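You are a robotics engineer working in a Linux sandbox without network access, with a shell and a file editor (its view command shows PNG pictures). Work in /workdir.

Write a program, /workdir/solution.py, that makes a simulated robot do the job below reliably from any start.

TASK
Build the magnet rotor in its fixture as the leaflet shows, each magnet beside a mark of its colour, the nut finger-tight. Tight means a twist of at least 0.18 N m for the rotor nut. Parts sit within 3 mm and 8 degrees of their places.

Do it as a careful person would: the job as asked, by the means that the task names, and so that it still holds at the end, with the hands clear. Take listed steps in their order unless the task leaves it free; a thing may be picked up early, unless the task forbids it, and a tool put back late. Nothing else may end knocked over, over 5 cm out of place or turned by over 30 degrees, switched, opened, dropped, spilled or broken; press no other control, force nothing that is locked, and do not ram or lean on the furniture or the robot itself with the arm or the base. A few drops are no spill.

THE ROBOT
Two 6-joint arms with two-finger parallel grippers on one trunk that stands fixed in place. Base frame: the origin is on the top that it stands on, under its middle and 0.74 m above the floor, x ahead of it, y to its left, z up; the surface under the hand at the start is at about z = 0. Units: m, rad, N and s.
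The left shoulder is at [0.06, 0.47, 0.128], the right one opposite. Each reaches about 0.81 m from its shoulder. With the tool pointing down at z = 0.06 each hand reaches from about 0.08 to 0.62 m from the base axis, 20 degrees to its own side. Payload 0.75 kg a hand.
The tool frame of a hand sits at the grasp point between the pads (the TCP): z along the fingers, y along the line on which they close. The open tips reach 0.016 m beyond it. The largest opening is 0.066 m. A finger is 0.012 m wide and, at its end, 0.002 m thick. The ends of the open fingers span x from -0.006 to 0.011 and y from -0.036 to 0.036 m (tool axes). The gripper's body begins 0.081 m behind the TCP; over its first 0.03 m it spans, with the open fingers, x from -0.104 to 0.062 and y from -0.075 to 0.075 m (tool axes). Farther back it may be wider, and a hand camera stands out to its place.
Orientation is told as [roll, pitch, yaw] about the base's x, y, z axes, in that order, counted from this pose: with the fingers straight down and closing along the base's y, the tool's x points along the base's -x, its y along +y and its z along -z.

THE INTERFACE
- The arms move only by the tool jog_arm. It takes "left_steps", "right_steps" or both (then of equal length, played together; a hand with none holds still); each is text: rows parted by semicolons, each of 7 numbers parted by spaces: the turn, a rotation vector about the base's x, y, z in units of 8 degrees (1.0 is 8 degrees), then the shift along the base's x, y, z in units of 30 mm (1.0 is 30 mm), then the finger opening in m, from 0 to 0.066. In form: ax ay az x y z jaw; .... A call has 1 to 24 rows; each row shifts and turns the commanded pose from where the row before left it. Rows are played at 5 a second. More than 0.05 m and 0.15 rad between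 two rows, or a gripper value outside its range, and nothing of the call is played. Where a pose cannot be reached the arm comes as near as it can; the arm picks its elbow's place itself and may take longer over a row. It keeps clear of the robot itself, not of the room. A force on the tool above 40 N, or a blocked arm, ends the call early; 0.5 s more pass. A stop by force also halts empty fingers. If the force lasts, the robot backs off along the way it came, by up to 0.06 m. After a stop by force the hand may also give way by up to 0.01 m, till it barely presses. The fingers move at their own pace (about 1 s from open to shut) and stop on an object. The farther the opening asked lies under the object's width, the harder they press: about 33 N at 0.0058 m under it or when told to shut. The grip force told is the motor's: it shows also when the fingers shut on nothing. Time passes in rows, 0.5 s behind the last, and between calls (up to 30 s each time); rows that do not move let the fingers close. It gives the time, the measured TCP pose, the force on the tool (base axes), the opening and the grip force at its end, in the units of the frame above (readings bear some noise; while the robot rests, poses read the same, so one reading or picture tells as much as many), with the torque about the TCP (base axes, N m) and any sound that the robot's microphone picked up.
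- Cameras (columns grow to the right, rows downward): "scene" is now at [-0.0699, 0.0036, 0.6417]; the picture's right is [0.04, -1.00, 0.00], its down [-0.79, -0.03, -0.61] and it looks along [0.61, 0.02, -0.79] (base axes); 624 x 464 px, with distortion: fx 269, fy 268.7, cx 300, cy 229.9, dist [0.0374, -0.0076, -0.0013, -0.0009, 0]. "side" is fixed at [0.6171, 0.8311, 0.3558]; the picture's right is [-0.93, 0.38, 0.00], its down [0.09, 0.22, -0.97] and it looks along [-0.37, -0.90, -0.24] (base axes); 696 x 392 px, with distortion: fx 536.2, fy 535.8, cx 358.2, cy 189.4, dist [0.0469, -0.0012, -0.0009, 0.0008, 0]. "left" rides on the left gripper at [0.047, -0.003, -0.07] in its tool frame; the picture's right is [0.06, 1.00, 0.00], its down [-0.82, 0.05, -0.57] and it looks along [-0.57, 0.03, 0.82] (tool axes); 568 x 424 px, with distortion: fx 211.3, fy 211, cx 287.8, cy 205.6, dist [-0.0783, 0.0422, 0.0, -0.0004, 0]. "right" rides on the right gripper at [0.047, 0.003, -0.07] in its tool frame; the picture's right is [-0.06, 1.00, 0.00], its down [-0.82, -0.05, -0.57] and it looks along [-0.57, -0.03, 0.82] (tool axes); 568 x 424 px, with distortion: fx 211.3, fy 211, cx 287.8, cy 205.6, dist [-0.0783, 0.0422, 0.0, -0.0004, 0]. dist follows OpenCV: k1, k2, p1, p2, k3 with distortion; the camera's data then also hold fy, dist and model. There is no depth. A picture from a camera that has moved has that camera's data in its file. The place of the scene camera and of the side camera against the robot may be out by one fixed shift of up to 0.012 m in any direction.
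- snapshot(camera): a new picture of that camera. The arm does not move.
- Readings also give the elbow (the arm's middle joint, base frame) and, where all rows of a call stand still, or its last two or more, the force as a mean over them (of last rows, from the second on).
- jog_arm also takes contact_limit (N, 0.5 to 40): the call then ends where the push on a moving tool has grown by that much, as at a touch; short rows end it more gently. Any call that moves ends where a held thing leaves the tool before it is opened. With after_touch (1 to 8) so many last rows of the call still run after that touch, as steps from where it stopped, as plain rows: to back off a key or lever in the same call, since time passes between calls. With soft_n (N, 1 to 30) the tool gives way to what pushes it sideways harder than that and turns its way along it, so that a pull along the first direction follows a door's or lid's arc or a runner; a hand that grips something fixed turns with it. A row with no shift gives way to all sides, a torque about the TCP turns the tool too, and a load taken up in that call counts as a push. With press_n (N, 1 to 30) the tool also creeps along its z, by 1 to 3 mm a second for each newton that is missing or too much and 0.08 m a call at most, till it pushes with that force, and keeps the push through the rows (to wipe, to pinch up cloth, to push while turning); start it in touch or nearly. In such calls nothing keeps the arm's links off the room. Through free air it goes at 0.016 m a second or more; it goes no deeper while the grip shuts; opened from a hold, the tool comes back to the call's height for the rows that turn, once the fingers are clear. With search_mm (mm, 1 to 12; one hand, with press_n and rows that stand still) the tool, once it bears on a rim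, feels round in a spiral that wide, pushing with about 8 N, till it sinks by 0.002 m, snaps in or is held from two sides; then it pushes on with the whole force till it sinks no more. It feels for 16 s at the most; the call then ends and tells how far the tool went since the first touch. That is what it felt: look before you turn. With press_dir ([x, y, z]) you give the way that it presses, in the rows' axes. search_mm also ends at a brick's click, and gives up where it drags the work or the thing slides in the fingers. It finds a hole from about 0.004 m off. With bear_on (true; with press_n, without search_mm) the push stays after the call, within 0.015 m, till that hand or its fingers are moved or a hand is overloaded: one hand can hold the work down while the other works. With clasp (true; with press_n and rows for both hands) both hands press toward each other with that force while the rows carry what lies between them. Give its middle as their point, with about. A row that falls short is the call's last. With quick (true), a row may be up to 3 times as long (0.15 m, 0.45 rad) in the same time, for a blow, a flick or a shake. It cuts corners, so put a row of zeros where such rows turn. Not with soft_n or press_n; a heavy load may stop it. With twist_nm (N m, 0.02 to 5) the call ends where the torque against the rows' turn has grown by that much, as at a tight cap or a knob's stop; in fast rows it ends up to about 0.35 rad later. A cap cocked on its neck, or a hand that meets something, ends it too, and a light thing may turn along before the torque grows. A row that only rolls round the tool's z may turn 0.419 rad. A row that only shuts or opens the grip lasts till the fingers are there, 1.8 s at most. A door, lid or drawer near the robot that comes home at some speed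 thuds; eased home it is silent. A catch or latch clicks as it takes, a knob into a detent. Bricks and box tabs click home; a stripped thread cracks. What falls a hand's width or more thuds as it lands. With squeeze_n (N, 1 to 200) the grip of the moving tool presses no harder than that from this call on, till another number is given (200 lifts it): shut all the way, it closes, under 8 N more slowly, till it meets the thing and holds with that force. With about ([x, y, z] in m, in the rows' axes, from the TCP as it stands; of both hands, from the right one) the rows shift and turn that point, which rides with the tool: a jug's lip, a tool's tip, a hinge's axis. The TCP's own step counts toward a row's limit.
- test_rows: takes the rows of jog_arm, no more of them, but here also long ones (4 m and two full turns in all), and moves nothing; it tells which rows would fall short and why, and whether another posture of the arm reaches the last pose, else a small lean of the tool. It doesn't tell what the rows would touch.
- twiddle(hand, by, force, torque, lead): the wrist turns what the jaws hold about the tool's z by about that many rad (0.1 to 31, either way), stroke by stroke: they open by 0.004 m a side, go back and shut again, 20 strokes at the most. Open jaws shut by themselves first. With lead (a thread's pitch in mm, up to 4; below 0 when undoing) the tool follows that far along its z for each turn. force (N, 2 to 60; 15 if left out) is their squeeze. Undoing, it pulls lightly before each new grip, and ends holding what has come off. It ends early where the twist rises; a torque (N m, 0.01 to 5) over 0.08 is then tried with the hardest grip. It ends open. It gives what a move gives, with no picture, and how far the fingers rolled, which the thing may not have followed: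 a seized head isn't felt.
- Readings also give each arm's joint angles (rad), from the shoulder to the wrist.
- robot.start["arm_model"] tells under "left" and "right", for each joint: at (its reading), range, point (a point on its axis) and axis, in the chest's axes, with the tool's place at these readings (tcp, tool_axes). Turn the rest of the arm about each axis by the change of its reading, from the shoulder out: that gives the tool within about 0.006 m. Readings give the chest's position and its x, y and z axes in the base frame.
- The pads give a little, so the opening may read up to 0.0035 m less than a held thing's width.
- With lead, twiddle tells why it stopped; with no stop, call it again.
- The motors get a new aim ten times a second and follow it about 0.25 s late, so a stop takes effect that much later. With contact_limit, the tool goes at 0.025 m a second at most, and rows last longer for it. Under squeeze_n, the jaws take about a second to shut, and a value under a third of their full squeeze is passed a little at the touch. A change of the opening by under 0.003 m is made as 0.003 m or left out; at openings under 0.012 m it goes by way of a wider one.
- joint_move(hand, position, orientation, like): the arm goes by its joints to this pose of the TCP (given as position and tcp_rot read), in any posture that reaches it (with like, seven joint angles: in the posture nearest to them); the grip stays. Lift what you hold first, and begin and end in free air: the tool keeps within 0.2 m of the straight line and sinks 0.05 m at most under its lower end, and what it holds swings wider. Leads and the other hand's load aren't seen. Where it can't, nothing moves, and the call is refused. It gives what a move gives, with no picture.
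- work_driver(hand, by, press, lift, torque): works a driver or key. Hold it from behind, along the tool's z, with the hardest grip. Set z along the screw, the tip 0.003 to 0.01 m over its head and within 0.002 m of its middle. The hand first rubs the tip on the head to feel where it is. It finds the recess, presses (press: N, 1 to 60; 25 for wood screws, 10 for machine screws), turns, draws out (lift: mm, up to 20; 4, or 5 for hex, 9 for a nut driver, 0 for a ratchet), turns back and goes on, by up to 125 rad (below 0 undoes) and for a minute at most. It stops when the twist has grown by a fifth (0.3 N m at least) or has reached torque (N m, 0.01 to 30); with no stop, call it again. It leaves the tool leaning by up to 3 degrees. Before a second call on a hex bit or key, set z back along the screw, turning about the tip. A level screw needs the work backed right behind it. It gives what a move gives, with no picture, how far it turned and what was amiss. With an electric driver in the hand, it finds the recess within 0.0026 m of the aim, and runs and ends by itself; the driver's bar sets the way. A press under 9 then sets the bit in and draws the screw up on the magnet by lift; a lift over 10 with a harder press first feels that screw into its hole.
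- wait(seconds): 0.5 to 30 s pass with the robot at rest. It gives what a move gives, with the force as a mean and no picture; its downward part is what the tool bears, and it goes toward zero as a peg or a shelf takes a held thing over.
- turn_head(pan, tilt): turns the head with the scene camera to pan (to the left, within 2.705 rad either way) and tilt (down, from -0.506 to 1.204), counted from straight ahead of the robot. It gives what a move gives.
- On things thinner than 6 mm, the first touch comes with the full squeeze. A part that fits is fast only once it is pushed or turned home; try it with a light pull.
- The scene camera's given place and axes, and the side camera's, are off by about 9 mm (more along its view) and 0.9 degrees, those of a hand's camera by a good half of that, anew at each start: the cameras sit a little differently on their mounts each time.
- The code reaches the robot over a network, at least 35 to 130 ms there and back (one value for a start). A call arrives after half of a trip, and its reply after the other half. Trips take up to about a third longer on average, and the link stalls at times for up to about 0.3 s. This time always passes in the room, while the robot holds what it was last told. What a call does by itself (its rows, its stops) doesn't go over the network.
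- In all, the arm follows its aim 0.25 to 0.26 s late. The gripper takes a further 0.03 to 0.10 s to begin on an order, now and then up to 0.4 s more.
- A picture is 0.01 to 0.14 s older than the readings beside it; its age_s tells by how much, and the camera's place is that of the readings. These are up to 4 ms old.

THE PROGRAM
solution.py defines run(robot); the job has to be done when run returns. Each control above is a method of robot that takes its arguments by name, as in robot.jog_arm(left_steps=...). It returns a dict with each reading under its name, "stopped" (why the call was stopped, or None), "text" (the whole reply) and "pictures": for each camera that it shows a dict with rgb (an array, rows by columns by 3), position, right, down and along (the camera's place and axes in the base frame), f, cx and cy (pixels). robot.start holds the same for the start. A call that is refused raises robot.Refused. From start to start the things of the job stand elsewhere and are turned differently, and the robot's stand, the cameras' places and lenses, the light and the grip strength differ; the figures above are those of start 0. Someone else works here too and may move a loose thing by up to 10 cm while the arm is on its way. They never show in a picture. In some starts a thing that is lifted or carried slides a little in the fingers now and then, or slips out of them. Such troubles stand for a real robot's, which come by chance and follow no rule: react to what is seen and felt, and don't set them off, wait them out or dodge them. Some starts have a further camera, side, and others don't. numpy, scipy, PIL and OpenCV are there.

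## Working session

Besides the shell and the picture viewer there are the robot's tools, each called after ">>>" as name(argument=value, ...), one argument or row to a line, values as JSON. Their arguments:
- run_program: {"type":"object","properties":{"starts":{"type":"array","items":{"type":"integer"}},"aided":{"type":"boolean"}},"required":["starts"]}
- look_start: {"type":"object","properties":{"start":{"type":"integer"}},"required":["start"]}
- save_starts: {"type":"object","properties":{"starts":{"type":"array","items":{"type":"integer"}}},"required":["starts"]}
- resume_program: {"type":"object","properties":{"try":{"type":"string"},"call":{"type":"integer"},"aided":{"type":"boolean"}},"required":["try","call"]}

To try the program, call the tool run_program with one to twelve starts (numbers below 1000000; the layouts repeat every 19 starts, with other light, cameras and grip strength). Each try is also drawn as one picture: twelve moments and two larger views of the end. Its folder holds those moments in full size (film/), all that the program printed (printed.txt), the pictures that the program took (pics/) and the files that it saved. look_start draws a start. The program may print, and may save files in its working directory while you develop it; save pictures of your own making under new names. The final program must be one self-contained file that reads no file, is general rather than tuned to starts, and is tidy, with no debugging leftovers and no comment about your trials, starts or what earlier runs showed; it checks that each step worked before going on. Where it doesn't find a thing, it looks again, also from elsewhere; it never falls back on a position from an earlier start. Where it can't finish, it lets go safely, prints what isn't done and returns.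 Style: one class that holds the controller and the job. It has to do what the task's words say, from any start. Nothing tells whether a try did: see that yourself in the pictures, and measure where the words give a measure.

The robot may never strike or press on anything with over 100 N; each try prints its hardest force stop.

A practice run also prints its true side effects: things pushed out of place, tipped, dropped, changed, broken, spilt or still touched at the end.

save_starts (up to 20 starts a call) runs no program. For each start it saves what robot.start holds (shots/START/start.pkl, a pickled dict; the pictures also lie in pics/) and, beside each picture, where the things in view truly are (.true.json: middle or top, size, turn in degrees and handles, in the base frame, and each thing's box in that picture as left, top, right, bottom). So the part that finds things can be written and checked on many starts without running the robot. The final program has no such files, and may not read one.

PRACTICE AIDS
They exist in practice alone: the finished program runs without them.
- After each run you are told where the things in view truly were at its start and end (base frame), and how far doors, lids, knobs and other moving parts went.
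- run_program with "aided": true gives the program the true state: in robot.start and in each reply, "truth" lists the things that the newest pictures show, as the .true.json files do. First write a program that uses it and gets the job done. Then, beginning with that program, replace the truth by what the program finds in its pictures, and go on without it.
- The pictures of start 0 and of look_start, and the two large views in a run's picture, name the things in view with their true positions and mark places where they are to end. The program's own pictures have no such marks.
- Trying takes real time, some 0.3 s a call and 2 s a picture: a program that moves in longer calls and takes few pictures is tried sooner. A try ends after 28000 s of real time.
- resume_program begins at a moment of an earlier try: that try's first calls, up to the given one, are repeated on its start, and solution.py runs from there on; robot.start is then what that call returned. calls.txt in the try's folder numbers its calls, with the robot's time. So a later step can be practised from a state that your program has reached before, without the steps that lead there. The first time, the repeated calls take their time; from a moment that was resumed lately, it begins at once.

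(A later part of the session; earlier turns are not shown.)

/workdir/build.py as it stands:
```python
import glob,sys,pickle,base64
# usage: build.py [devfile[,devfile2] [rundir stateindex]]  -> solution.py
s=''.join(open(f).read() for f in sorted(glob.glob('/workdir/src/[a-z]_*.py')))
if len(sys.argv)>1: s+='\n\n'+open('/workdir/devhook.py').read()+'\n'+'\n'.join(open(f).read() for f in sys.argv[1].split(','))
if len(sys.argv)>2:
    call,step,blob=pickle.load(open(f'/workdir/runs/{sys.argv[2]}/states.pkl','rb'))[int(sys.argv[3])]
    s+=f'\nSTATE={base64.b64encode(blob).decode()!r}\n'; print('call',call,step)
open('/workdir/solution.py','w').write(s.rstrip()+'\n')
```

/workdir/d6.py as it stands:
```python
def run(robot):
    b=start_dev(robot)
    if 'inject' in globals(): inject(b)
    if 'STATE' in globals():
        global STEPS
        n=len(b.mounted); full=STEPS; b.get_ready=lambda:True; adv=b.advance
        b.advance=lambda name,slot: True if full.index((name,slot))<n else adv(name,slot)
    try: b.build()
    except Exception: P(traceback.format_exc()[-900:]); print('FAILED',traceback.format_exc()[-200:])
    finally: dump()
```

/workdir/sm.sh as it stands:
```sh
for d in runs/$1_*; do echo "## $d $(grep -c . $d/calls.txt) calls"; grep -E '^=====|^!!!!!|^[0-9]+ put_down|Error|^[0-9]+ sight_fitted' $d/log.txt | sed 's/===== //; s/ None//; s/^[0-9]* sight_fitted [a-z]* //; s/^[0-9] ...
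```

```bash
cd /workdir && cat devhook.py | head -90; for s in 60 61 71 70; do tail -12 runs/044_start$s/log.txt | cut -c1-400; done
```

```text
import pickle,time
np.set_printoptions(suppress=True,linewidth=200)
def fmt(M): v=gap(np.eye(4),M); return f'{np.round(v[:3]*1e3,1)} {np.round(v[3:]/DEG,1)}'
LOG=open('log.txt','w')
def P(*a): print(*a,file=LOG,flush=True)
VIEWS=[]
def keep(tag,view,*frames):
    VIEWS.append(tag)
    with open('views.pk2','ab') as f: pickle.dump((tag,{k:(np.round(v).astype(np.uint8) if k=='image' else v) for k,v in vars(view).items() if k!='light'},frames),f)
def dump(): pass
import traceback,zlib,base64
STATES=[]
def instrument(b):
    T0=time.time(); depth=[0]
    def wrap_(name,after):
        f=getattr(b,name)
        def g(*a,**k):
            r=f(*a,**k); t=after(r,*a,**k)
            if t: P(f'{b.last.get("time_s",0):.0f} {name} {t}')
            return r
        setattr(b,name,g)
    note=b.note; b.last={}; b.calls=0
    def n2(r):
        b.last=r; odd=[l for l in r.get('text','').split('\n') if l and not l.startswith(('time_s','left_','right_','chest','head')) and 'joints allow' not in l]
        if odd: P('   TEXT',r.get('time_s'),' | '.join(odd)[:400])
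        return note(r)
    b.note=n2
    global fit,locate
    fit0=fit; loc0=locate
    def fit2(view,model,*a,**k):
        r=fit0(view,model,*a,**k); b.q=r[1]; b.fitted=(view,r[0]); return r
    def loc2(view,model,*a,**k):
        r=loc0(view,model,*a,**k); b.q=r[1]; b.fitted=(view,r[0]); return r
    fit=fit2; locate=loc2
    nm=lambda m: m.__name__ if hasattr(m,'__name__') else m.func.__name__+''.join(str(len(v) if isinstance(v,list) else v) for v in m.keywords.values())
    def s_after(r,arm,model,guess,*a,**k):
        keep(nm(model),b.view,b.fitted[1] if r is None else r,arm.joints.copy(),b.tool(arm)); return f'#{len(VIEWS)-1} {arm.side[0]} {nm(model)} q{b.q:.2f} '+('NONE '+fmt(b.fitted[1]) if r is None else fmt(inverse(guess)@r))
    wrap_('sight',s_after)
    cl=b.check_load
    def cl2(arm,*a):
        h=arm.held; name=arm.load
        try: cl(arm,*a)
        finally: keep('held '+name,b.fitted[0],b.tool(arm)@arm.held,b.tool(arm)); P(f'{b.last["time_s"]:.0f} held #{len(VIEWS)-1} {name} q{fit0(b.fitted[0],PARTS[name].edges,b.tool(arm)@arm.held,[1e-4]*3+[1e-3]*3,(1.5,))[1]:.2f} w{arm.width*1e3:.1f}',fmt(inverse(h)@arm.held))
    b.check_load=cl2
    wrap_('calibrate_camera',lambda r,arm:f'{r} {fmt(arm.mount)}')
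    wrap_('survey',lambda r,*a:' '.join(f'{k}{np.round(v[:2]*1e3).astype(int)}' for k,v in b.places.items()))
    wrap_('plan_pick',lambda r,name,*a,**k:f'{name} {r[0].side} direct={r[2]} lean {np.degrees(np.arccos(-r[1][2,2])):.0f}')
    wrap_('find_key',lambda r,*a:f'{np.degrees(heading(r[0][:3,0]))-90:.0f} {r[1]}')
    wrap_('travel',lambda r,arm,goal,*a,**k:(lambda m:f'miss {np.round(m*1e3,1)}' if norm(m)>.005 else None)(gap(goal,b.tool(arm))[:3]))
    lo=b.sink; gl=b.nudge
    def lo2(arm,seat,held,*a,**k):
        def at(): m=gap(seat,b.tool(arm)@held); return f'({m[0]*1e3:.1f},{m[1]*1e3:.1f},{m[2]*1e3:.1f}|{arm.force[2]:.0f})'
        L=[at()]
        def gl2(arm,held,*mv):
            gl(arm,held,*mv); L.append('~'*(len(mv)>1)+at())
        b.nudge=gl2
        try: return lo(arm,seat,held,*a,**k)
        finally: b.nudge=gl; P(f'{b.last["time_s"]:.0f} sink {arm.load}',' '.join(L),f'F{norm(arm.force):.0f} e{arm.joints[2]:.2f}')
    b.sink=lo2
    le=b.learn_errors
    def le2(arm,*a,**k):
        e=arm.errors.copy(); r=le(arm,*a,**k)
        if np.abs(arm.errors-e)[:6].max()>.8*DEG: P('   jump',np.round((arm.errors-e)[:6]/DEG,1),'now',np.round(arm.errors[:6]/DEG,1),np.round(arm.errors[12:14]*1e3))
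        return r
    b.learn_errors=le2
    wrap_('sight_fitted',lambda r,arm,name,slot:f'{name} h '+('NONE' if r[0] is None else f'{r[1]*1e3:.1f}'))
    wrap_('put_down',lambda r,arm,slot:str({k:np.round(v[:2]*1e3) for k,v in b.places.items() if k not in('fixture','tray','stand')}))
    wrap_('roll',lambda r,arm,angle,**k:f'{angle/DEG:.0f} {r} j{arm.joints[5]:.2f} w{arm.width*1e3:.1f} M{arm.twist} F{arm.force}' if angle>-.1 else None)
    fp=b.advance
    class Proxy:
        def __init__(s,r): s.r=r
        def __getattr__(s,k):
            f=getattr(s.r,k)
            if not callable(f) or k=='Refused': return f
            def g(*a,**kw): b.calls+=1; return f(*a,**kw)
            return g
    b.robot=Proxy(b.robot)
    def fp2(*a):
        st={k:v for k,v in vars(b).items() if not callable(v) and k not in('robot','view','fitted','last','leaflet')}
        STATES.append((b.calls,a,zlib.compress(pickle.dumps((st,b.leaflet.astype(np.float16)))))); pickle.dump(STATES,open('states.pkl','wb'))
        P('=====' if not b.post or b.mishaps else '-----',*a,f'[{len(STATES)-1}]')
        try: return fp(*a)
        except Trouble as t: P('!!!!!',t,[f'{f.name}' for f in traceback.extract_tb(t.__traceback__)]); raise
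    b.advance=fp2
def start_dev(robot):
    if 'STATE' in globals():
        b=RotorBuilder.__new__(RotorBuilder); b.robot=robot; st,leaf=pickle.loads(zlib.decompress(base64.b64decode(STATE)))
        st.setdefault('mishaps',int(st.get('mishap',0))); vars(b).update(st); b.leaflet=leaf.astype(np.float32); [vars(a).setdefault('barred',[]) for a in b.arms]; n=b.calls; instrument(b); b.calls=n; b.last={'time_s':0}
        return b
    b=RotorBuilder(robot); instrument(b); return b
1236 roll -1 True j0.55 w24.0 M0.25 F[-3.   5.8  0.3]
1237 roll -1 True j0.55 w24.0 M0.17 F[-1.1  1.1  1.2]
1238 roll -1 True j0.56 w24.0 M0.07 F[-1.2  1.7 -0.7]
1239 roll -1 True j0.58 w23.8 M0.0 F[-1.4  1.3  0.1]
1240 roll -1 True j0.59 w23.8 M-0.02 F[-0.3  1.4 -0.3]
1241 roll -1 True j0.61 w23.7 M0.05 F[ 0.2 -1.4  1.7]
1242 roll -1 True j0.62 w23.5 M0.0 F[-1.5  1.6 -0.1]
1243 roll -1 True j0.64 w23.5 M-0.02 F[-1.3  0.5 -0.1]
1244 roll -1 True j0.65 w23.4 M-0.02 F[-0.7  0.1  0.1]
===== nut None [21]
1258 sight #157 l rotor_edges91 q0.97 [-0.  -0.1 -0. ] [ 0. -0.  0.]
1258 sight_fitted nut h 1.8
1133 roll -1 True j-0.55 w23.8 M0.19 F[4.4 6.9 6.5]
1134 roll -1 True j-0.55 w23.8 M0.12 F[1.6 2.8 2. ]
1134 roll -1 True j-0.57 w23.5 M0.12 F[-2.4 -3.4 -0.5]
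1136 roll -1 True j-0.58 w23.5 M0.1 F[-0.7  0.5  2.3]
1136 roll -1 True j-0.60 w23.5 M0.07 F[-5.3 -8.9 -0.4]
1137 roll -1 True j-0.61 w23.2 M0.08 F[ 0.2 -0.1  1.9]
1138 roll -1 True j-0.62 w23.2 M0.02 F[-4.3 -7.2 -0.3]
1139 roll -1 True j-0.63 w23.2 M-0.07 F[-3.4 -3.6 -0.7]
1140 roll -1 True j-0.65 w23.2 M-0.07 F[1.3 1.6 2.6]
----- nut None [20]
1153 sight #165 r rotor_edges91 q0.85 [ 0.  -0.1 -0.2] [ 0.3 -0.1  0. ]
1153 sight_fitted nut h 1.1
1422 roll -1 True j0.55 w23.6 M0.2 F[-2.8  4.7 -2.9]
1423 roll -1 True j0.56 w23.6 M0.13 F[-2.3  5.9 -3.7]
1424 roll -1 True j0.57 w23.6 M0.06 F[-1.7  4.4  0.4]
1425 roll -1 True j0.59 w23.4 M0.08 F[-2.   4.5 -1. ]
1426 roll -1 True j0.60 w23.4 M0.03 F[-2.2  4.7 -1.1]
1428 roll -1 True j0.61 w23.4 M-0.01 F[-2.4  4.7 -1.6]
1428 roll -1 True j0.62 w23.2 M-0.05 F[-2.5  5.3 -1.1]
1430 roll -1 True j0.64 w23.2 M-0.07 F[-1.6  5.3 -1.4]
1431 roll -1 True j0.65 w23.2 M-0.02 F[-2.   5.4 -2.3]
----- nut None [19]
1444 sight #182 l rotor_edges91 q0.91 [-0.   0.1  0. ] [ 0.1 -0.  -0. ]
1444 sight_fitted nut h 2.5
930 roll -1 True j-0.62 w23.0 M0.21 F[1.8 6.2 7. ]
931 roll -1 True j-0.63 w23.0 M0.12 F[-2.3 -7.7 -0.7]
932 roll -1 True j-0.63 w23.0 M0.04 F[-2.4 -6.9 -1.2]
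933 roll -1 True j-0.64 w23.0 M-0.01 F[-2.  -7.6 -1.3]
934 roll -1 True j-0.65 w23.0 M-0.04 F[-2.1 -6.9 -2. ]
935 roll -1 True j-0.67 w23.0 M-0.06 F[-2.3 -6.2 -0.8]
936 roll -1 True j-0.68 w23.0 M-0.07 F[-2.5 -7.2 -1.8]
937 roll -1 True j-0.70 w23.0 M-0.1 F[-0.4  1.8  1.9]
938 roll -1 True j-0.72 w23.0 M-0.07 F[0.1 0.2 1.6]
----- nut None [19]
951 sight #128 r rotor_edges91 q0.84 [-0.   0.  -0.1] [0. 0. 0.]
951 sight_fitted nut h 2.9
```

```bash
cd /workdir && cp -r src src_ctx9 && python build.py d6.py
```

```text
(no output)
```

>>> run_program(
  starts=[68,77,78,79,80,81,82,83,84,85,86,87],
  aided=true,
)

```text
start 68: the program ran to its end; ended at 1100 s after 842 calls; force stops 0; side effects: none; picture: runs/045_start68/film.png
truly, at the start (base frame, m): collared shaft middle [0.436, 0.146, 0.06], turned -105.0 degrees; rotor core middle [0.376, -0.007, 0.02], turned 120.0 degrees; red magnet middle [0.199, -0.216, 0.026], turned -90.0 degrees; blue magnet middle [0.251, -0.216, 0.026], turned -90.0 degrees; red magnet middle [0.199, -0.26, 0.026], turned -90.0 degrees; blue magnet middle [0.251, -0.26, 0.026], turned -90.0 degrees; red magnet middle [0.199, -0.304, 0.026], turned -90.0 degrees; blue magnet middle [0.251, -0.304, 0.026], turned -90.0 degrees; balance ring middle [0.222, 0.046, 0.005], turned 9.0 degrees; rotor nut middle [0.418, -0.216, 0.006], turned 137.0 degrees; leaflet middle [0.598, -0.065, 0.133], turned -91.0 degrees
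truly, at the end (base frame, m): collared shaft middle [0.26, -0.05, 0.07], turned -91.0 degrees; rotor core middle [0.26, -0.05, 0.078], turned -91.0 degrees; red magnet middle [0.271, -0.032, 0.078], turned 59.0 degrees; blue magnet middle [0.281, -0.05, 0.078], turned -1.0 degrees; red magnet middle [0.239, -0.05, 0.078], turned -1.0 degrees; blue magnet middle [0.25, -0.032, 0.078], turned -61.0 degrees; red magnet middle [0.27, -0.068, 0.078], turned -61.0 degrees; blue magnet middle [0.249, -0.068, 0.078], turned 58.0 degrees; balance ring middle [0.26, -0.05, 0.103], turned 7.0 degrees; rotor nut middle [0.26, -0.05, 0.113], turned 156.0 degrees
The rotor is built and its nut is tight.

start 77: the program ran to its end; ended at 905 s after 719 calls; force stops 0; side effects: none; picture: runs/045_start77/film.png
truly, at the start (base frame, m): collared shaft middle [0.179, 0.198, 0.066], turned -153.0 degrees; rotor core middle [-0.075, 0.245, 0.02], turned 172.0 degrees; red magnet middle [0.099, -0.116, 0.026], turned -90.0 degrees; blue magnet middle [0.151, -0.116, 0.026], turned -90.0 degrees; red magnet middle [0.099, -0.16, 0.026], turned -90.0 degrees; blue magnet middle [0.151, -0.16, 0.026], turned -90.0 degrees; red magnet middle [0.099, -0.204, 0.026], turned -90.0 degrees; blue magnet middle [0.151, -0.204, 0.026], turned -90.0 degrees; balance ring middle [0.29, 0.099, 0.005], turned -122.0 degrees; rotor nut middle [0.109, -0.056, 0.006], turned -108.0 degrees; leaflet middle [0.501, -0.051, 0.133], turned -99.0 degrees
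truly, at the end (base frame, m): collared shaft middle [0.16, 0.05, 0.07], turned -90.0 degrees; rotor core middle [0.16, 0.05, 0.078], turned -89.0 degrees; red magnet middle [0.17, 0.068, 0.078], turned -119.0 degrees; blue magnet middle [0.181, 0.051, 0.078], turned 1.0 degrees; red magnet middle [0.139, 0.049, 0.078], turned 1.0 degrees; blue magnet middle [0.149, 0.068, 0.078], turned -59.0 degrees; red magnet middle [0.171, 0.032, 0.078], turned -59.0 degrees; blue magnet middle [0.15, 0.032, 0.078], turned 61.0 degrees; balance ring middle [0.16, 0.05, 0.103], turned -142.0 degrees; rotor nut middle [0.16, 0.05, 0.113], turned -43.0 degrees
The rotor is built and its nut is tight.

start 78: the program ran to its end; ended at 1030 s after 771 calls; force stops 0; side effects: none; picture: runs/045_start78/film.png
truly, at the start (base frame, m): collared shaft middle [0.227, 0.152, 0.06], turned 60.0 degrees; rotor core middle [0.244, 0.243, 0.02], turned -19.0 degrees; red magnet middle [0.049, -0.166, 0.026], turned -90.0 degrees; blue magnet middle [0.101, -0.166, 0.026], turned -90.0 degrees; red magnet middle [0.049, -0.21, 0.026], turned -90.0 degrees; blue magnet middle [0.101, -0.21, 0.026], turned -90.0 degrees; red magnet middle [0.049, -0.254, 0.026], turned -90.0 degrees; blue magnet middle [0.101, -0.254, 0.026], turned -90.0 degrees; balance ring middle [0.252, -0.007, 0.005], turned -12.0 degrees; rotor nut middle [0.227, -0.234, 0.006], turned -161.0 degrees; leaflet middle [0.44, -0.059, 0.133], turned -82.0 degrees
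truly, at the end (base frame, m): collared shaft middle [0.11, 0.0, 0.07], turned -91.0 degrees; rotor core middle [0.11, 0.0, 0.078], turned -91.0 degrees; red magnet middle [0.121, 0.018, 0.078], turned 59.0 degrees; blue magnet middle [0.131, -0.001, 0.078], turned -1.0 degrees; red magnet middle [0.089, 0.0, 0.078], turned -1.0 degrees; blue magnet middle [0.1, 0.018, 0.078], turned -61.0 degrees; red magnet middle [0.12, -0.018, 0.078], turned 119.0 degrees; blue magnet middle [0.099, -0.018, 0.078], turned -121.0 degrees; balance ring middle [0.11, 0.0, 0.103], turned 29.0 degrees; rotor nut middle [0.11, 0.0, 0.113], turned 155.0 degrees; leaflet middle [0.44, -0.059, 0.133], turned -82.0 degrees
The rotor is built and its nut is tight.

start 79: the program ran to its end; ended at 1281 s after 944 calls; force stops 0; side effects: none; picture: runs/045_start79/film.png
truly, at the start (base frame, m): collared shaft middle [0.278, 0.014, 0.06], turned -176.0 degrees; rotor core middle [0.345, 0.145, 0.02], turned -2.0 degrees; red magnet middle [0.149, -0.066, 0.026], turned -90.0 degrees; blue magnet middle [0.201, -0.066, 0.026], turned -90.0 degrees; red magnet middle [0.149, -0.11, 0.026], turned -90.0 degrees; blue magnet middle [0.201, -0.11, 0.026], turned -90.0 degrees; red magnet middle [0.149, -0.154, 0.026], turned -90.0 degrees; blue magnet middle [0.201, -0.154, 0.026], turned -90.0 degrees; balance ring middle [0.324, 0.336, 0.005], turned 130.0 degrees; rotor nut middle [0.345, -0.031, 0.006], turned -144.0 degrees; leaflet middle [0.535, 0.112, 0.133], turned -95.0 degrees
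truly, at the end (base frame, m): collared shaft middle [0.21, 0.1, 0.07], turned -90.0 degrees; rotor core middle [0.211, 0.1, 0.078], turned -89.0 degrees; red magnet middle [0.221, 0.118, 0.078], turned -119.0 degrees; blue magnet middle [0.231, 0.1, 0.078], turned -180.0 degrees; red magnet middle [0.189, 0.099, 0.078], turned -179.0 degrees; blue magnet middle [0.2, 0.118, 0.078], turned 121.0 degrees; red magnet middle [0.221, 0.082, 0.078], turned 122.0 degrees; blue magnet middle [0.2, 0.081, 0.078], turned -119.0 degrees; balance ring middle [0.21, 0.1, 0.103], turned 91.0 degrees; rotor nut middle [0.21, 0.1, 0.112], turned 96.0 degrees
The rotor is built and its nut is tight.

start 80: the program ran to its end; ended at 1208 s after 942 calls; force stops 0; side effects: none; picture: runs/045_start80/film.png
truly, at the start (base frame, m): collared shaft middle [0.433, 0.143, 0.06], turned -127.0 degrees; rotor core middle [0.311, 0.261, 0.02], turned 79.0 degrees; red magnet middle [0.249, -0.216, 0.026], turned -90.0 degrees; blue magnet middle [0.301, -0.216, 0.026], turned -90.0 degrees; red magnet middle [0.249, -0.26, 0.026], turned -90.0 degrees; blue magnet middle [0.301, -0.26, 0.026], turned -90.0 degrees; red magnet middle [0.249, -0.304, 0.026], turned -90.0 degrees; blue magnet middle [0.301, -0.304, 0.026], turned -90.0 degrees; balance ring middle [0.414, -0.017, 0.005], turned 2.0 degrees; rotor nut middle [0.378, -0.237, 0.006], turned -126.0 degrees; leaflet middle [0.608, 0.058, 0.133], turned -89.0 degrees
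truly, at the end (base frame, m): collared shaft middle [0.31, -0.05, 0.07], turned -93.0 degrees; rotor core middle [0.31, -0.05, 0.078], turned -93.0 degrees; red magnet middle [0.321, -0.033, 0.078], turned -123.0 degrees; blue magnet middle [0.331, -0.051, 0.078], turned -3.0 degrees; red magnet middle [0.289, -0.049, 0.078], turned -2.0 degrees; blue magnet middle [0.3, -0.032, 0.078], turned -63.0 degrees; red magnet middle [0.32, -0.069, 0.078], turned -63.0 degrees; blue magnet middle [0.299, -0.068, 0.078], turned -123.0 degrees; balance ring middle [0.31, -0.05, 0.103], turned -21.0 degrees; rotor nut middle [0.31, -0.05, 0.113], turned -105.0 degrees
Trouble: the left arm was stopped: stopped in row 7 (left hand): the held thing left the tool; the commanded pose is now the measured one
The rotor is built and its nut is tight.

start 81: the program ran to its end; ended at 1004 s after 773 calls; force stops 0; side effects: none; picture: runs/045_start81/film.png
truly, at the start (base frame, m): collared shaft middle [0.149, -0.102, 0.06], turned -114.0 degrees; rotor core middle [0.052, 0.253, 0.02], turned -87.0 degrees; red magnet middle [0.149, -0.216, 0.026], turned -90.0 degrees; blue magnet middle [0.201, -0.216, 0.026], turned -90.0 degrees; red magnet middle [0.149, -0.26, 0.026], turned -90.0 degrees; blue magnet middle [0.201, -0.26, 0.026], turned -90.0 degrees; red magnet middle [0.149, -0.304, 0.026], turned -90.0 degrees; blue magnet middle [0.201, -0.304, 0.026], turned -90.0 degrees; balance ring middle [0.178, 0.284, 0.005], turned 105.0 degrees; rotor nut middle [0.3, -0.098, 0.006], turned 67.0 degrees
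truly, at the end (base frame, m): collared shaft middle [0.21, -0.05, 0.07], turned -91.0 degrees; rotor core middle [0.211, -0.05, 0.078], turned -91.0 degrees; red magnet middle [0.221, -0.032, 0.078], turned 59.0 degrees; blue magnet middle [0.231, -0.05, 0.078], turned 0.0 degrees; red magnet middle [0.189, -0.05, 0.078], turned 0.0 degrees; blue magnet middle [0.2, -0.032, 0.078], turned -61.0 degrees; red magnet middle [0.221, -0.068, 0.078], turned -61.0 degrees; blue magnet middle [0.2, -0.068, 0.078], turned 60.0 degrees; balance ring middle [0.21, -0.05, 0.103], turned -116.0 degrees; rotor nut middle [0.21, -0.05, 0.113], turned 56.0 degrees; leaflet middle [0.482, -0.087, 0.133], turned -74.0 degrees
Trouble: the core cannot be mounted as it is held
Trouble: the nut is no longer where it was
The rotor is built and its nut is tight.

start 82: the program ran to its end; ended at 1075 s after 840 calls; force stops 0; side effects: none; picture: runs/045_start82/film.png
truly, at the start (base frame, m): collared shaft middle [0.404, 0.146, 0.06], turned 32.0 degrees; rotor core middle [0.417, -0.032, 0.02], turned -18.0 degrees; red magnet middle [0.249, -0.166, 0.026], turned -90.0 degrees; blue magnet middle [0.301, -0.166, 0.026], turned -90.0 degrees; red magnet middle [0.249, -0.21, 0.026], turned -90.0 degrees; blue magnet middle [0.301, -0.21, 0.026], turned -90.0 degrees; red magnet middle [0.249, -0.254, 0.026], turned -90.0 degrees; blue magnet middle [0.301, -0.254, 0.026], turned -90.0 degrees; balance ring middle [0.359, 0.395, 0.005], turned 118.0 degrees; rotor nut middle [0.48, -0.234, 0.006], turned -174.0 degrees; leaflet middle [0.621, 0.08, 0.133], turned -92.0 degrees
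truly, at the end (base frame, m): collared shaft middle [0.31, 0.0, 0.07], turned -90.0 degrees; rotor core middle [0.31, 0.0, 0.078], turned -91.0 degrees; red magnet middle [0.321, 0.017, 0.078], turned -121.0 degrees; blue magnet middle [0.331, -0.001, 0.078], turned -1.0 degrees; red magnet middle [0.289, 0.0, 0.078], turned -1.0 degrees; blue magnet middle [0.3, 0.018, 0.078], turned -62.0 degrees; red magnet middle [0.32, -0.019, 0.078], turned 119.0 degrees; blue magnet middle [0.299, -0.018, 0.078], turned 59.0 degrees; balance ring middle [0.31, 0.0, 0.103], turned -61.0 degrees; rotor nut middle [0.31, 0.0, 0.113], turned -145.0 degrees
Trouble: the nut is no longer where it was
The rotor is built and its nut is tight.

start 83: the program ran to its end; ended at 1153 s after 858 calls; force stops 0; side effects: none; picture: runs/045_start83/film.png
truly, at the start (base frame, m): collared shaft middle [0.25, 0.407, 0.06], turned 19.0 degrees; rotor core middle [0.36, 0.188, 0.02], turned -138.0 degrees; red magnet middle [0.149, -0.116, 0.026], turned -90.0 degrees; blue magnet middle [0.201, -0.116, 0.026], turned -90.0 degrees; red magnet middle [0.149, -0.16, 0.026], turned -90.0 degrees; blue magnet middle [0.201, -0.16, 0.026], turned -90.0 degrees; red magnet middle [0.149, -0.204, 0.026], turned -90.0 degrees; blue magnet middle [0.201, -0.204, 0.026], turned -90.0 degrees; balance ring middle [0.336, -0.066, 0.005], turned 119.0 degrees; rotor nut middle [0.266, -0.226, 0.006], turned 118.0 degrees; leaflet middle [0.565, 0.099, 0.133], turned -93.0 degrees
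truly, at the end (base frame, m): collared shaft middle [0.21, 0.05, 0.07], turned -89.0 degrees; rotor core middle [0.21, 0.05, 0.078], turned -89.0 degrees; red magnet middle [0.221, 0.068, 0.078], turned 61.0 degrees; blue magnet middle [0.231, 0.051, 0.078], turned -179.0 degrees; red magnet middle [0.189, 0.05, 0.078], turned -179.0 degrees; blue magnet middle [0.199, 0.068, 0.078], turned -59.0 degrees; red magnet middle [0.221, 0.032, 0.078], turned 121.0 degrees; blue magnet middle [0.2, 0.032, 0.078], turned 61.0 degrees; balance ring middle [0.21, 0.05, 0.103], turned 151.0 degrees; rotor nut middle [0.21, 0.05, 0.113], turned 177.0 degrees
The rotor is built and its nut is tight.

start 84: the program ran to its end; ended at 1413 s after 1077 calls; force stops 0; side effects: none; picture: runs/045_start84/film.png
truly, at the start (base frame, m): collared shaft middle [0.439, 0.186, 0.06], turned 159.0 degrees; rotor core middle [0.516, 0.294, 0.02], turned -58.0 degrees; red magnet middle [0.299, -0.116, 0.026], turned -90.0 degrees; blue magnet middle [0.351, -0.116, 0.026], turned -90.0 degrees; red magnet middle [0.299, -0.16, 0.026], turned -90.0 degrees; blue magnet middle [0.351, -0.16, 0.026], turned -90.0 degrees; red magnet middle [0.299, -0.204, 0.026], turned -90.0 degrees; blue magnet middle [0.351, -0.204, 0.026], turned -90.0 degrees; balance ring middle [0.141, 0.152, 0.005], turned 32.0 degrees; rotor nut middle [0.416, -0.176, 0.006], turned -136.0 degrees; leaflet middle [0.657, -0.004, 0.133], turned -76.0 degrees
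truly, at the end (base frame, m): collared shaft middle [0.36, 0.05, 0.07], turned -90.0 degrees; rotor core middle [0.36, 0.05, 0.078], turned -89.0 degrees; red magnet middle [0.37, 0.068, 0.078], turned -118.0 degrees; blue magnet middle [0.381, 0.051, 0.078], turned -179.0 degrees; red magnet middle [0.339, 0.049, 0.078], turned -179.0 degrees; blue magnet middle [0.349, 0.068, 0.078], turned -59.0 degrees; red magnet middle [0.371, 0.032, 0.078], turned 121.0 degrees; blue magnet middle [0.35, 0.031, 0.078], turned -118.0 degrees; balance ring middle [0.36, 0.05, 0.103], turned -153.0 degrees; rotor nut middle [0.36, 0.05, 0.113], turned -150.0 degrees
The rotor is built and its nut is tight.

start 85: the program ran to its end; ended at 1069 s after 849 calls; force stops 0; side effects: none; picture: runs/045_start85/film.png
truly, at the start (base frame, m): collared shaft middle [0.143, -0.018, 0.06], turned 71.0 degrees; rotor core middle [0.353, 0.277, 0.02], turned 13.0 degrees; red magnet middle [0.249, -0.166, 0.026], turned -90.0 degrees; blue magnet middle [0.301, -0.166, 0.026], turned -90.0 degrees; red magnet middle [0.249, -0.21, 0.026], turned -90.0 degrees; blue magnet middle [0.301, -0.21, 0.026], turned -90.0 degrees; red magnet middle [0.249, -0.254, 0.026], turned -90.0 degrees; blue magnet middle [0.301, -0.254, 0.026], turned -90.0 degrees; balance ring middle [0.255, 0.277, 0.005], turned -28.0 degrees; rotor nut middle [0.302, -0.081, 0.006], turned -151.0 degrees; leaflet middle [0.565, 0.035, 0.133], turned -85.0 degrees
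truly, at the end (base frame, m): collared shaft middle [0.31, 0.0, 0.07], turned -91.0 degrees; rotor core middle [0.31, 0.0, 0.078], turned -91.0 degrees; red magnet middle [0.321, 0.018, 0.078], turned 59.0 degrees; blue magnet middle [0.331, -0.001, 0.078], turned 179.0 degrees; red magnet middle [0.289, 0.0, 0.078], turned -1.0 degrees; blue magnet middle [0.3, 0.018, 0.078], turned -61.0 degrees; red magnet middle [0.32, -0.019, 0.078], turned -61.0 degrees; blue magnet middle [0.299, -0.019, 0.078], turned 60.0 degrees; balance ring middle [0.31, 0.0, 0.103], turned 115.0 degrees; rotor nut middle [0.31, 0.0, 0.113], turned -142.0 degrees
The rotor is built and its nut is tight.

start 86: the program ran to its end; ended at 1011 s after 792 calls; force stops 0; side effects: none; picture: runs/045_start86/film.png
truly, at the start (base frame, m): collared shaft middle [0.186, -0.147, 0.06], turned 101.0 degrees; rotor core middle [0.101, -0.136, 0.02], turned -180.0 degrees; red magnet middle [0.149, -0.216, 0.026], turned -90.0 degrees; blue magnet middle [0.201, -0.216, 0.026], turned -90.0 degrees; red magnet middle [0.149, -0.26, 0.026], turned -90.0 degrees; blue magnet middle [0.201, -0.26, 0.026], turned -90.0 degrees; red magnet middle [0.149, -0.304, 0.026], turned -90.0 degrees; blue magnet middle [0.201, -0.304, 0.026], turned -90.0 degrees; balance ring middle [0.197, 0.239, 0.005], turned 26.0 degrees; rotor nut middle [0.275, -0.173, 0.006], turned 105.0 degrees; leaflet middle [0.47, -0.142, 0.133], turned -81.0 degrees
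truly, at the end (base frame, m): collared shaft middle [0.21, -0.05, 0.07], turned -91.0 degrees; rotor core middle [0.21, -0.05, 0.078], turned -90.0 degrees; red magnet middle [0.22, -0.032, 0.078], turned 60.0 degrees; blue magnet middle [0.231, -0.05, 0.078], turned 0.0 degrees; red magnet middle [0.189, -0.05, 0.078], turned 0.0 degrees; blue magnet middle [0.2, -0.032, 0.078], turned -60.0 degrees; red magnet middle [0.22, -0.068, 0.078], turned -60.0 degrees; blue magnet middle [0.2, -0.069, 0.078], turned 60.0 degrees; balance ring middle [0.21, -0.05, 0.103], turned -95.0 degrees; rotor nut middle [0.21, -0.05, 0.113], turned 96.0 degrees; leaflet middle [0.47, -0.142, 0.133], turned -81.0 degrees
Trouble: the ring is no longer where it was
Trouble: the right arm was stopped: stopped in row 6 (right hand): the held thing left the tool; the commanded pose is now the measured one
The rotor is built and its nut is tight.

start 87: the program ran to its end; ended at 1164 s after 849 calls; force stops 0; side effects: none; picture: runs/045_start87/film.png
truly, at the start (base frame, m): collared shaft middle [0.436, 0.146, 0.06], turned -105.0 degrees; rotor core middle [0.376, -0.007, 0.02], turned 120.0 degrees; red magnet middle [0.199, -0.216, 0.026], turned -90.0 degrees; blue magnet middle [0.251, -0.216, 0.026], turned -90.0 degrees; red magnet middle [0.199, -0.26, 0.026], turned -90.0 degrees; blue magnet middle [0.251, -0.26, 0.026], turned -90.0 degrees; red magnet middle [0.199, -0.304, 0.026], turned -90.0 degrees; blue magnet middle [0.251, -0.304, 0.026], turned -90.0 degrees; balance ring middle [0.222, 0.046, 0.005], turned 9.0 degrees; rotor nut middle [0.418, -0.216, 0.006], turned 137.0 degrees; leaflet middle [0.598, -0.065, 0.133],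 turned -91.0 degrees
truly, at the end (base frame, m): collared shaft middle [0.26, -0.05, 0.07], turned -90.0 degrees; rotor core middle [0.26, -0.05, 0.078], turned -90.0 degrees; red magnet middle [0.271, -0.032, 0.078], turned 59.0 degrees; blue magnet middle [0.281, -0.05, 0.078], turned 0.0 degrees; red magnet middle [0.24, -0.05, 0.078], turned 0.0 degrees; blue magnet middle [0.25, -0.032, 0.078], turned -60.0 degrees; red magnet middle [0.271, -0.068, 0.078], turned -61.0 degrees; blue magnet middle [0.25, -0.068, 0.078], turned 60.0 degrees; balance ring middle [0.26, -0.05, 0.103], turned -52.0 degrees; rotor nut middle [0.26, -0.05, 0.113], turned 97.0 degrees
The rotor is built and its nut is tight.
```

```bash
cd /workdir; sh sm.sh 045 | grep -v '^$' | cut -c1-520; sed -n '/===== core None \[2\]/,/===== red/p' runs/045_start81/log.txt | cut -c1-260 | head -60
```

```text
## runs/045_start68 842 calls
shaft [0];put_down h-0.1;core [2];put_down h-0.9;red 1 [4] h0.0;red 3 [6] h0.0;red 5 [8] h0.0;blue 0 [10] h-2.0;blue 2 [12] h-2.0;blue 4 [14] h0.0;ring [16] h-1.9;nut [18] h9.6 h8.9 h7.7 h6.7 h5.6 h3.6 h1.0 h1.1 h1.7;
## runs/045_start77 719 calls
shaft [0] h-1.3;core [2] h-1.6;red 1 [4] h0.0;red 3 [6] h0.0;red 5 [8] h0.0;blue 0 [10] h0.0;blue 2 [12] h0.0;blue 4 [14] h0.0;ring [16] h-4.1;nut [18] h10.4 h9.0 h7.3 h6.5 h5.5 h3.9 h3.1 h1.4 h1.2;
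## runs/045_start78 771 calls
shaft [0] h0.3;core [2] h-1.3;red 1 [4] h2.0;red 3 [6];put_down h4.0;red 5 [8] h0.0;blue 0 [10] h-2.0;blue 2 [12] h-2.0;blue 4 [14] h-2.0;ring [16] h-2.1;nut [18] h10.1 h9.2 h8.7 h8.0 h7.3 h6.3 h5.4 h4.6 h3.9 h3.1 h2.8 h1.9 h1.2 h1.4;
## runs/045_start79 944 calls
shaft [0] h-0.6;core [2] h-1.5;red 1 [4] h2.0;red 3 [6];put_down h2.0;red 5 [8];put_down h2.0;blue 0 [10] h0.0;blue 2 [12];put_down h2.0;blue 4 [14];put_down h-2.0;ring [16] h-2.5;nut [18];put_down h10.0 h8.4 h7.0 h6.2 h5.1 h3.5 h2.7 h1.6 h1.4;
## runs/045_start80 942 calls
shaft [0];put_down h-0.3;core [2];put_down h-1.0;red 1 [4] h2.0;red 3 [6] h2.0;red 5 [8] h2.0;blue 0 [10] h-2.0;blue 2 [12] h-2.0;blue 4 [14] h-2.0;ring [16];!!!!! the left arm row 7: the held thing left the tool [fetch, pick_loose, lift];ring [17];put_down;ring [18] h-2.2;nut [19] h10.8 h9.7 h8.1 h7.4 h6.1 h4.4 h2.5 h1.7 h2.0;
## runs/045_start81 773 calls
shaft [0] h-0.8;core [2];!!!!! the core cannot be mounted as it is held [mount];core [3];put_down;core [4] h-1.6;red 1 [5] h2.0;red 3 [7] h2.0;red 5 [9] h2.0;blue 0 [11] h-2.0;blue 2 [13] h-2.0;blue 4 [15] h-2.0;ring [17] h-0.9;nut [19];!!!!! the nut is no longer where it was [fetch, pick_loose];nut [20] h10.9 h9.3 h7.9 h7.2 h5.1 h4.5 h2.6 h1.6;nut [21] h2.0;
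## runs/045_start82 840 calls
shaft [0] h-1.9;core [2];put_down h-1.9;red 1 [4] h2.0;red 3 [6] h2.0;red 5 [8] h2.0;blue 0 [10] h0.0;blue 2 [12] h0.0;blue 4 [14] h2.0;ring [16] h-3.0;nut [18];!!!!! the nut is no longer where it was [fetch, pick_loose];nut [19] h10.6 h9.2 h7.9 h7.6 h6.1 h4.4 h3.1 h2.1;nut [20] h1.0;
## runs/045_start83 858 calls
shaft [0] h-1.0;core [2] h-0.8;red 1 [4];put_down h2.0;red 3 [6] h0.0;red 5 [8] h2.0;blue 0 [10] h0.0;blue 2 [12];put_down h-2.0;blue 4 [14] h0.0;ring [16] h-2.7;nut [18] h10.2 h9.3 h7.0 h6.4 h5.0 h3.9 h2.4 h0.9 h2.7;
## runs/045_start84 1077 calls
shaft [0] h-1.3;core [2] h-1.3;red 1 [4];put_down h2.0;red 3 [6];put_down h0.0;red 5 [8];put_down h2.0;blue 0 [10];put_down h0.0;blue 2 [12];put_down h0.0;blue 4 [14];put_down h0.0;ring [16] h-2.4;nut [18];put_down h9.8 h9.3 h7.8 h6.2 h4.9 h4.1 h2.7 h0.9 h1.9;
## runs/045_start85 849 calls
shaft [0] h-0.8;core [2] h-1.6;red 1 [4];put_down h2.0;red 3 [6] h2.0;red 5 [8] h2.0;blue 0 [10] h-2.0;blue 2 [12] h-2.0;blue 4 [14] h2.0;ring [16] h-3.5;nut [18];put_down h9.8 h10.0 h7.8 h6.1 h5.2 h4.6 h2.5 h0.9 h0.8;
## runs/045_start86 792 calls
shaft [0] h-1.1;core [2] h-1.5;red 1 [4] h0.0;red 3 [6] h0.0;red 5 [8] h0.0;blue 0 [10] h0.0;blue 2 [12] h0.0;blue 4 [14] h-2.0;ring [16];!!!!! the ring is no longer where it was [fetch, pick_loose];ring [17];ring [18] h-3.5;nut [19];!!!!! the right arm row 6: the held thing left the tool [fetch, pick_loose, lift];nut [20] h10.2 h9.3 h8.2 h6.7 h5.2 h4.1 h2.7 h1.8;nut [21] h1.7;
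## runs/045_start87 849 calls
shaft [0];put_down h-0.4;core [2];put_down h-1.4;red 1 [4] h0.0;red 3 [6] h0.0;red 5 [8] h0.0;blue 0 [10] h0.0;blue 2 [12] h0.0;blue 4 [14] h0.0;ring [16] h-2.2;nut [18] h9.1 h9.0 h6.4 h5.9 h5.2 h3.2 h2.3 h1.1 h2.0;
===== core None [2]
123 survey fixture[206 -54] tray[ 162 -258] stand[194 114] core[ 54 248] ring[176 276] nut[ 290 -100]
123 plan_pick core left direct=True lean 0
131 sight #28 l rotor_edges1() q0.92 [-1.   1.9  0. ] [-0.  -0.   0.5]
140 sight #29 l core_edges q0.98 [-1.1  0.7  1.2] [ 0.2  0.1 -0.3]
140 plan_pick core left direct=True lean 0
148 sight #30 l core_edges q1.00 [ 1.  -1.5  0. ] [ 0.   0.  -0.1]
150 sight #31 l core_edges q1.00 [ 0.1  0.6 -0.1] [-0.  -0.   0.1]
155 sink None (-0.6,-0.4,25.2|5) (0.6,2.0,21.5|4) (0.8,0.4,17.4|5) (0.8,0.1,14.1|5) (0.7,0.1,9.8|5) (0.4,-0.4,7.9|4) F4 e2.49
159 sink None (0.4,-0.4,7.9|4) (-0.0,-0.2,4.8|5) (-0.4,-0.0,3.3|4) (-0.4,-0.1,1.3|4) (-0.3,-0.7,0.1|5) F5 e2.50
162 held #32 core q1.00 w57.3 [1.  0.7 0.3] [-0.1  0.  -0. ]
!!!!! the core cannot be mounted as it is held ['fp2', 'advance', 'mount']
===== core None [3]
173 held #33 core q1.00 w57.3 [-0. -0. -0.] [0. 0. 0.]
176 held #34 core q1.00 w57.3 [ 0. -0. -0.] [-0. -0.  0.]
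184 sink core (0.9,0.6,8.8|-0) (0.8,1.2,7.8|-1) (0.7,1.4,5.6|-1) (0.5,1.6,4.1|-0) (0.6,1.4,1.7|-1) (0.7,0.5,-0.0|-1) (0.7,0.2,-0.2|4) (0.7,-0.4,-0.2|7) F8 e1.69
191 put_down {'ring': array([176., 276.]), 'nut': array([ 290., -100.]), 'core': array([121.,  40.])}
207 survey fixture[206 -54] tray[ 162 -258] stand[194 114] core[122  40] ring[176 276] nut[ 290 -100]
207 plan_pick core right direct=True lean 0
215 sight #35 r core_edges q1.00 [-0.5  0.9  0.1] [-0. -0. -1.]
215 plan_pick core right direct=True lean 0
221 sight #36 r core_edges q0.98 [-0.6 -0.6 -0. ] [ 0.  -0.   0.1]
222 sight #37 r core_edges q0.99 [ 0.  -0.4  0. ] [-0.   0.   0.1]
228 sink None (0.5,-0.2,23.2|4) (0.5,-0.1,21.1|3) (0.5,0.6,19.1|5) (0.2,0.4,15.0|4) (0.0,0.0,10.5|4) (0.0,0.2,7.7|4) F4 e1.21
232 sink None (0.0,0.2,7.7|4) (0.0,0.8,5.8|4) (0.0,0.3,3.8|4) (-0.2,-0.3,1.9|4) (0.0,-0.6,0.2|4) F5 e1.23
235 held #38 core q1.00 w57.3 [0.1 0.1 0.4] [0.1 0.1 0. ]
244 held #39 core q0.99 w57.3 [-0. -0.  0.] [-0. -0.  0.]
244 sight #40 r rotor_edges1() q1.00 [ 0.2 -0.2 -0. ] [0.1 0.  0.1]
246 held #41 core q0.99 w57.3 [ 0.  0. -0.] [-0.  0. -0.]
246 sight #42 r rotor_edges1() q1.00 [0.2 0.1 0.1] [0.3 0.1 0. ]
251 sink core (-2.3,1.8,82.3|0) (-0.3,0.0,79.8|-1) (-0.4,0.2,78.1|-0) (-0.3,0.0,76.5|-1) (-0.3,-0.1,74.9|-0) (-0.5,-0.1,73.2|-1) F4 e1.37
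255 sink core (-0.5,-0.1,73.2|-1) (-0.3,0.2,72.5|0) (-0.1,-0.3,70.4|-0) (-0.4,0.1,67.7|-1) (-0.3,-0.1,66.1|-1) F3 e1.39
272 sink core (-0.3,-0.1,66.1|-1) (-0.7,-0.7,62.0|-0) (-0.2,0.1,59.1|-0) (-0.4,0.2,53.8|-0) (0.1,-0.1,50.6|-1) (-0.3,-0.5,46.7|-1) (0.2,-0.0,43.1|0) (-0.2,-0.4,38.4|-1) (-0.0,0.2,34.7|-1) (-0.3,-0.2,30.6|-1) (-0.2,0.4,26.8|-1) (-0.3,-0.1,23.8|0) (-0.7,-0.0,19.
===== core None [4]
279 sight #43 r rotor_edges11 q0.93 [-0.3  0.1 -0.1] [-0.4 -0.2  0. ]
279 sight_fitted core h -1.6
===== red 1 [5]
```

```bash
cd /workdir && for f in runs/0{2,3,4}*_start*/log.txt; do awk -v f=$(basename $(dirname $f)) '/^(=====|-----)/{p=$2" "$3} /!!!!!.*(left the tool|slipped)/{s=$0; sub(/.*\[.fp2., /,"",s); gsub(/[\047\]]/,"",s); print f,p,s}' $f; done | column -t | cut -c1-150; ls -d runs/0{2,3,4}*_start* | wc -l
```

```text
100bash: column: command not found
```

```bash
cd /workdir && for f in runs/0{2,3,4}*_start*/log.txt; do awk -v f=$(basename $(dirname $f)) '/^(=====|-----)/{p=$2" "$3} /!!!!!.*(left the tool|slipped)/{s=$0; sub(/.*\[.fp2., /,"",s); gsub(/[\047\]]/,"",s); print f,p,s}' $f; done | cut -c1-150; ls -d runs/0{2,3,4}*_start* | wc -l
```

```text
023_start2 blue 2 fit_part, fetch, pick_magnet, take, glide, play
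023_start3 nut None fit_part, fetch, pick_loose, take, glide, play
023_start4 core None fit_part, fetch, g, put_down, g, travel, glide, play
023_start4 core None fit_part, fetch, g, put_down, g, travel, glide, play
030_start15 shaft None fit_part, mount, g, travel, glide, play
030_start15 red 3 fit_part, fetch, pick_magnet, take, glide, play
030_start15 nut None fit_part, fetch, pick_loose, take, glide, play
030_start15 nut None fit_part, fetch, pick_loose, take, glide, play
032_start19 core None advance, fetch, g, put_down, settle, glide, play
035_start31 red 5 advance, fetch, glide, play
035_start33 red 1 advance, fetch, glide, play
035_start37 blue 4 advance, fetch, glide, play
035_start37 nut None advance, mount, glide, play
035_start37 nut None advance, regrip, grasp, grip, play
035_start37 nut None advance, free_hands, let_go, ease, nudge, play
035_start37 nut None advance, regrip, grasp, grip, play
039_start42 shaft None advance, mount, g, travel, glide, play
039_start43 ring None advance, mount, g, travel, glide, play
043_start54 ring None advance, fetch, glide, play
043_start65 red 5 advance, fetch, glide, play
043_start66 red 5 advance, fetch, glide, play
044_start60 ring None advance, mount, g, travel, glide, play
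044_start60 nut None advance, fetch, pick_loose, lift, glide, play
044_start73 ring None advance, mount, g, travel, glide, play
045_start80 ring None advance, fetch, pick_loose, lift, glide, play
045_start86 nut None advance, fetch, pick_loose, lift, glide, play
100
```

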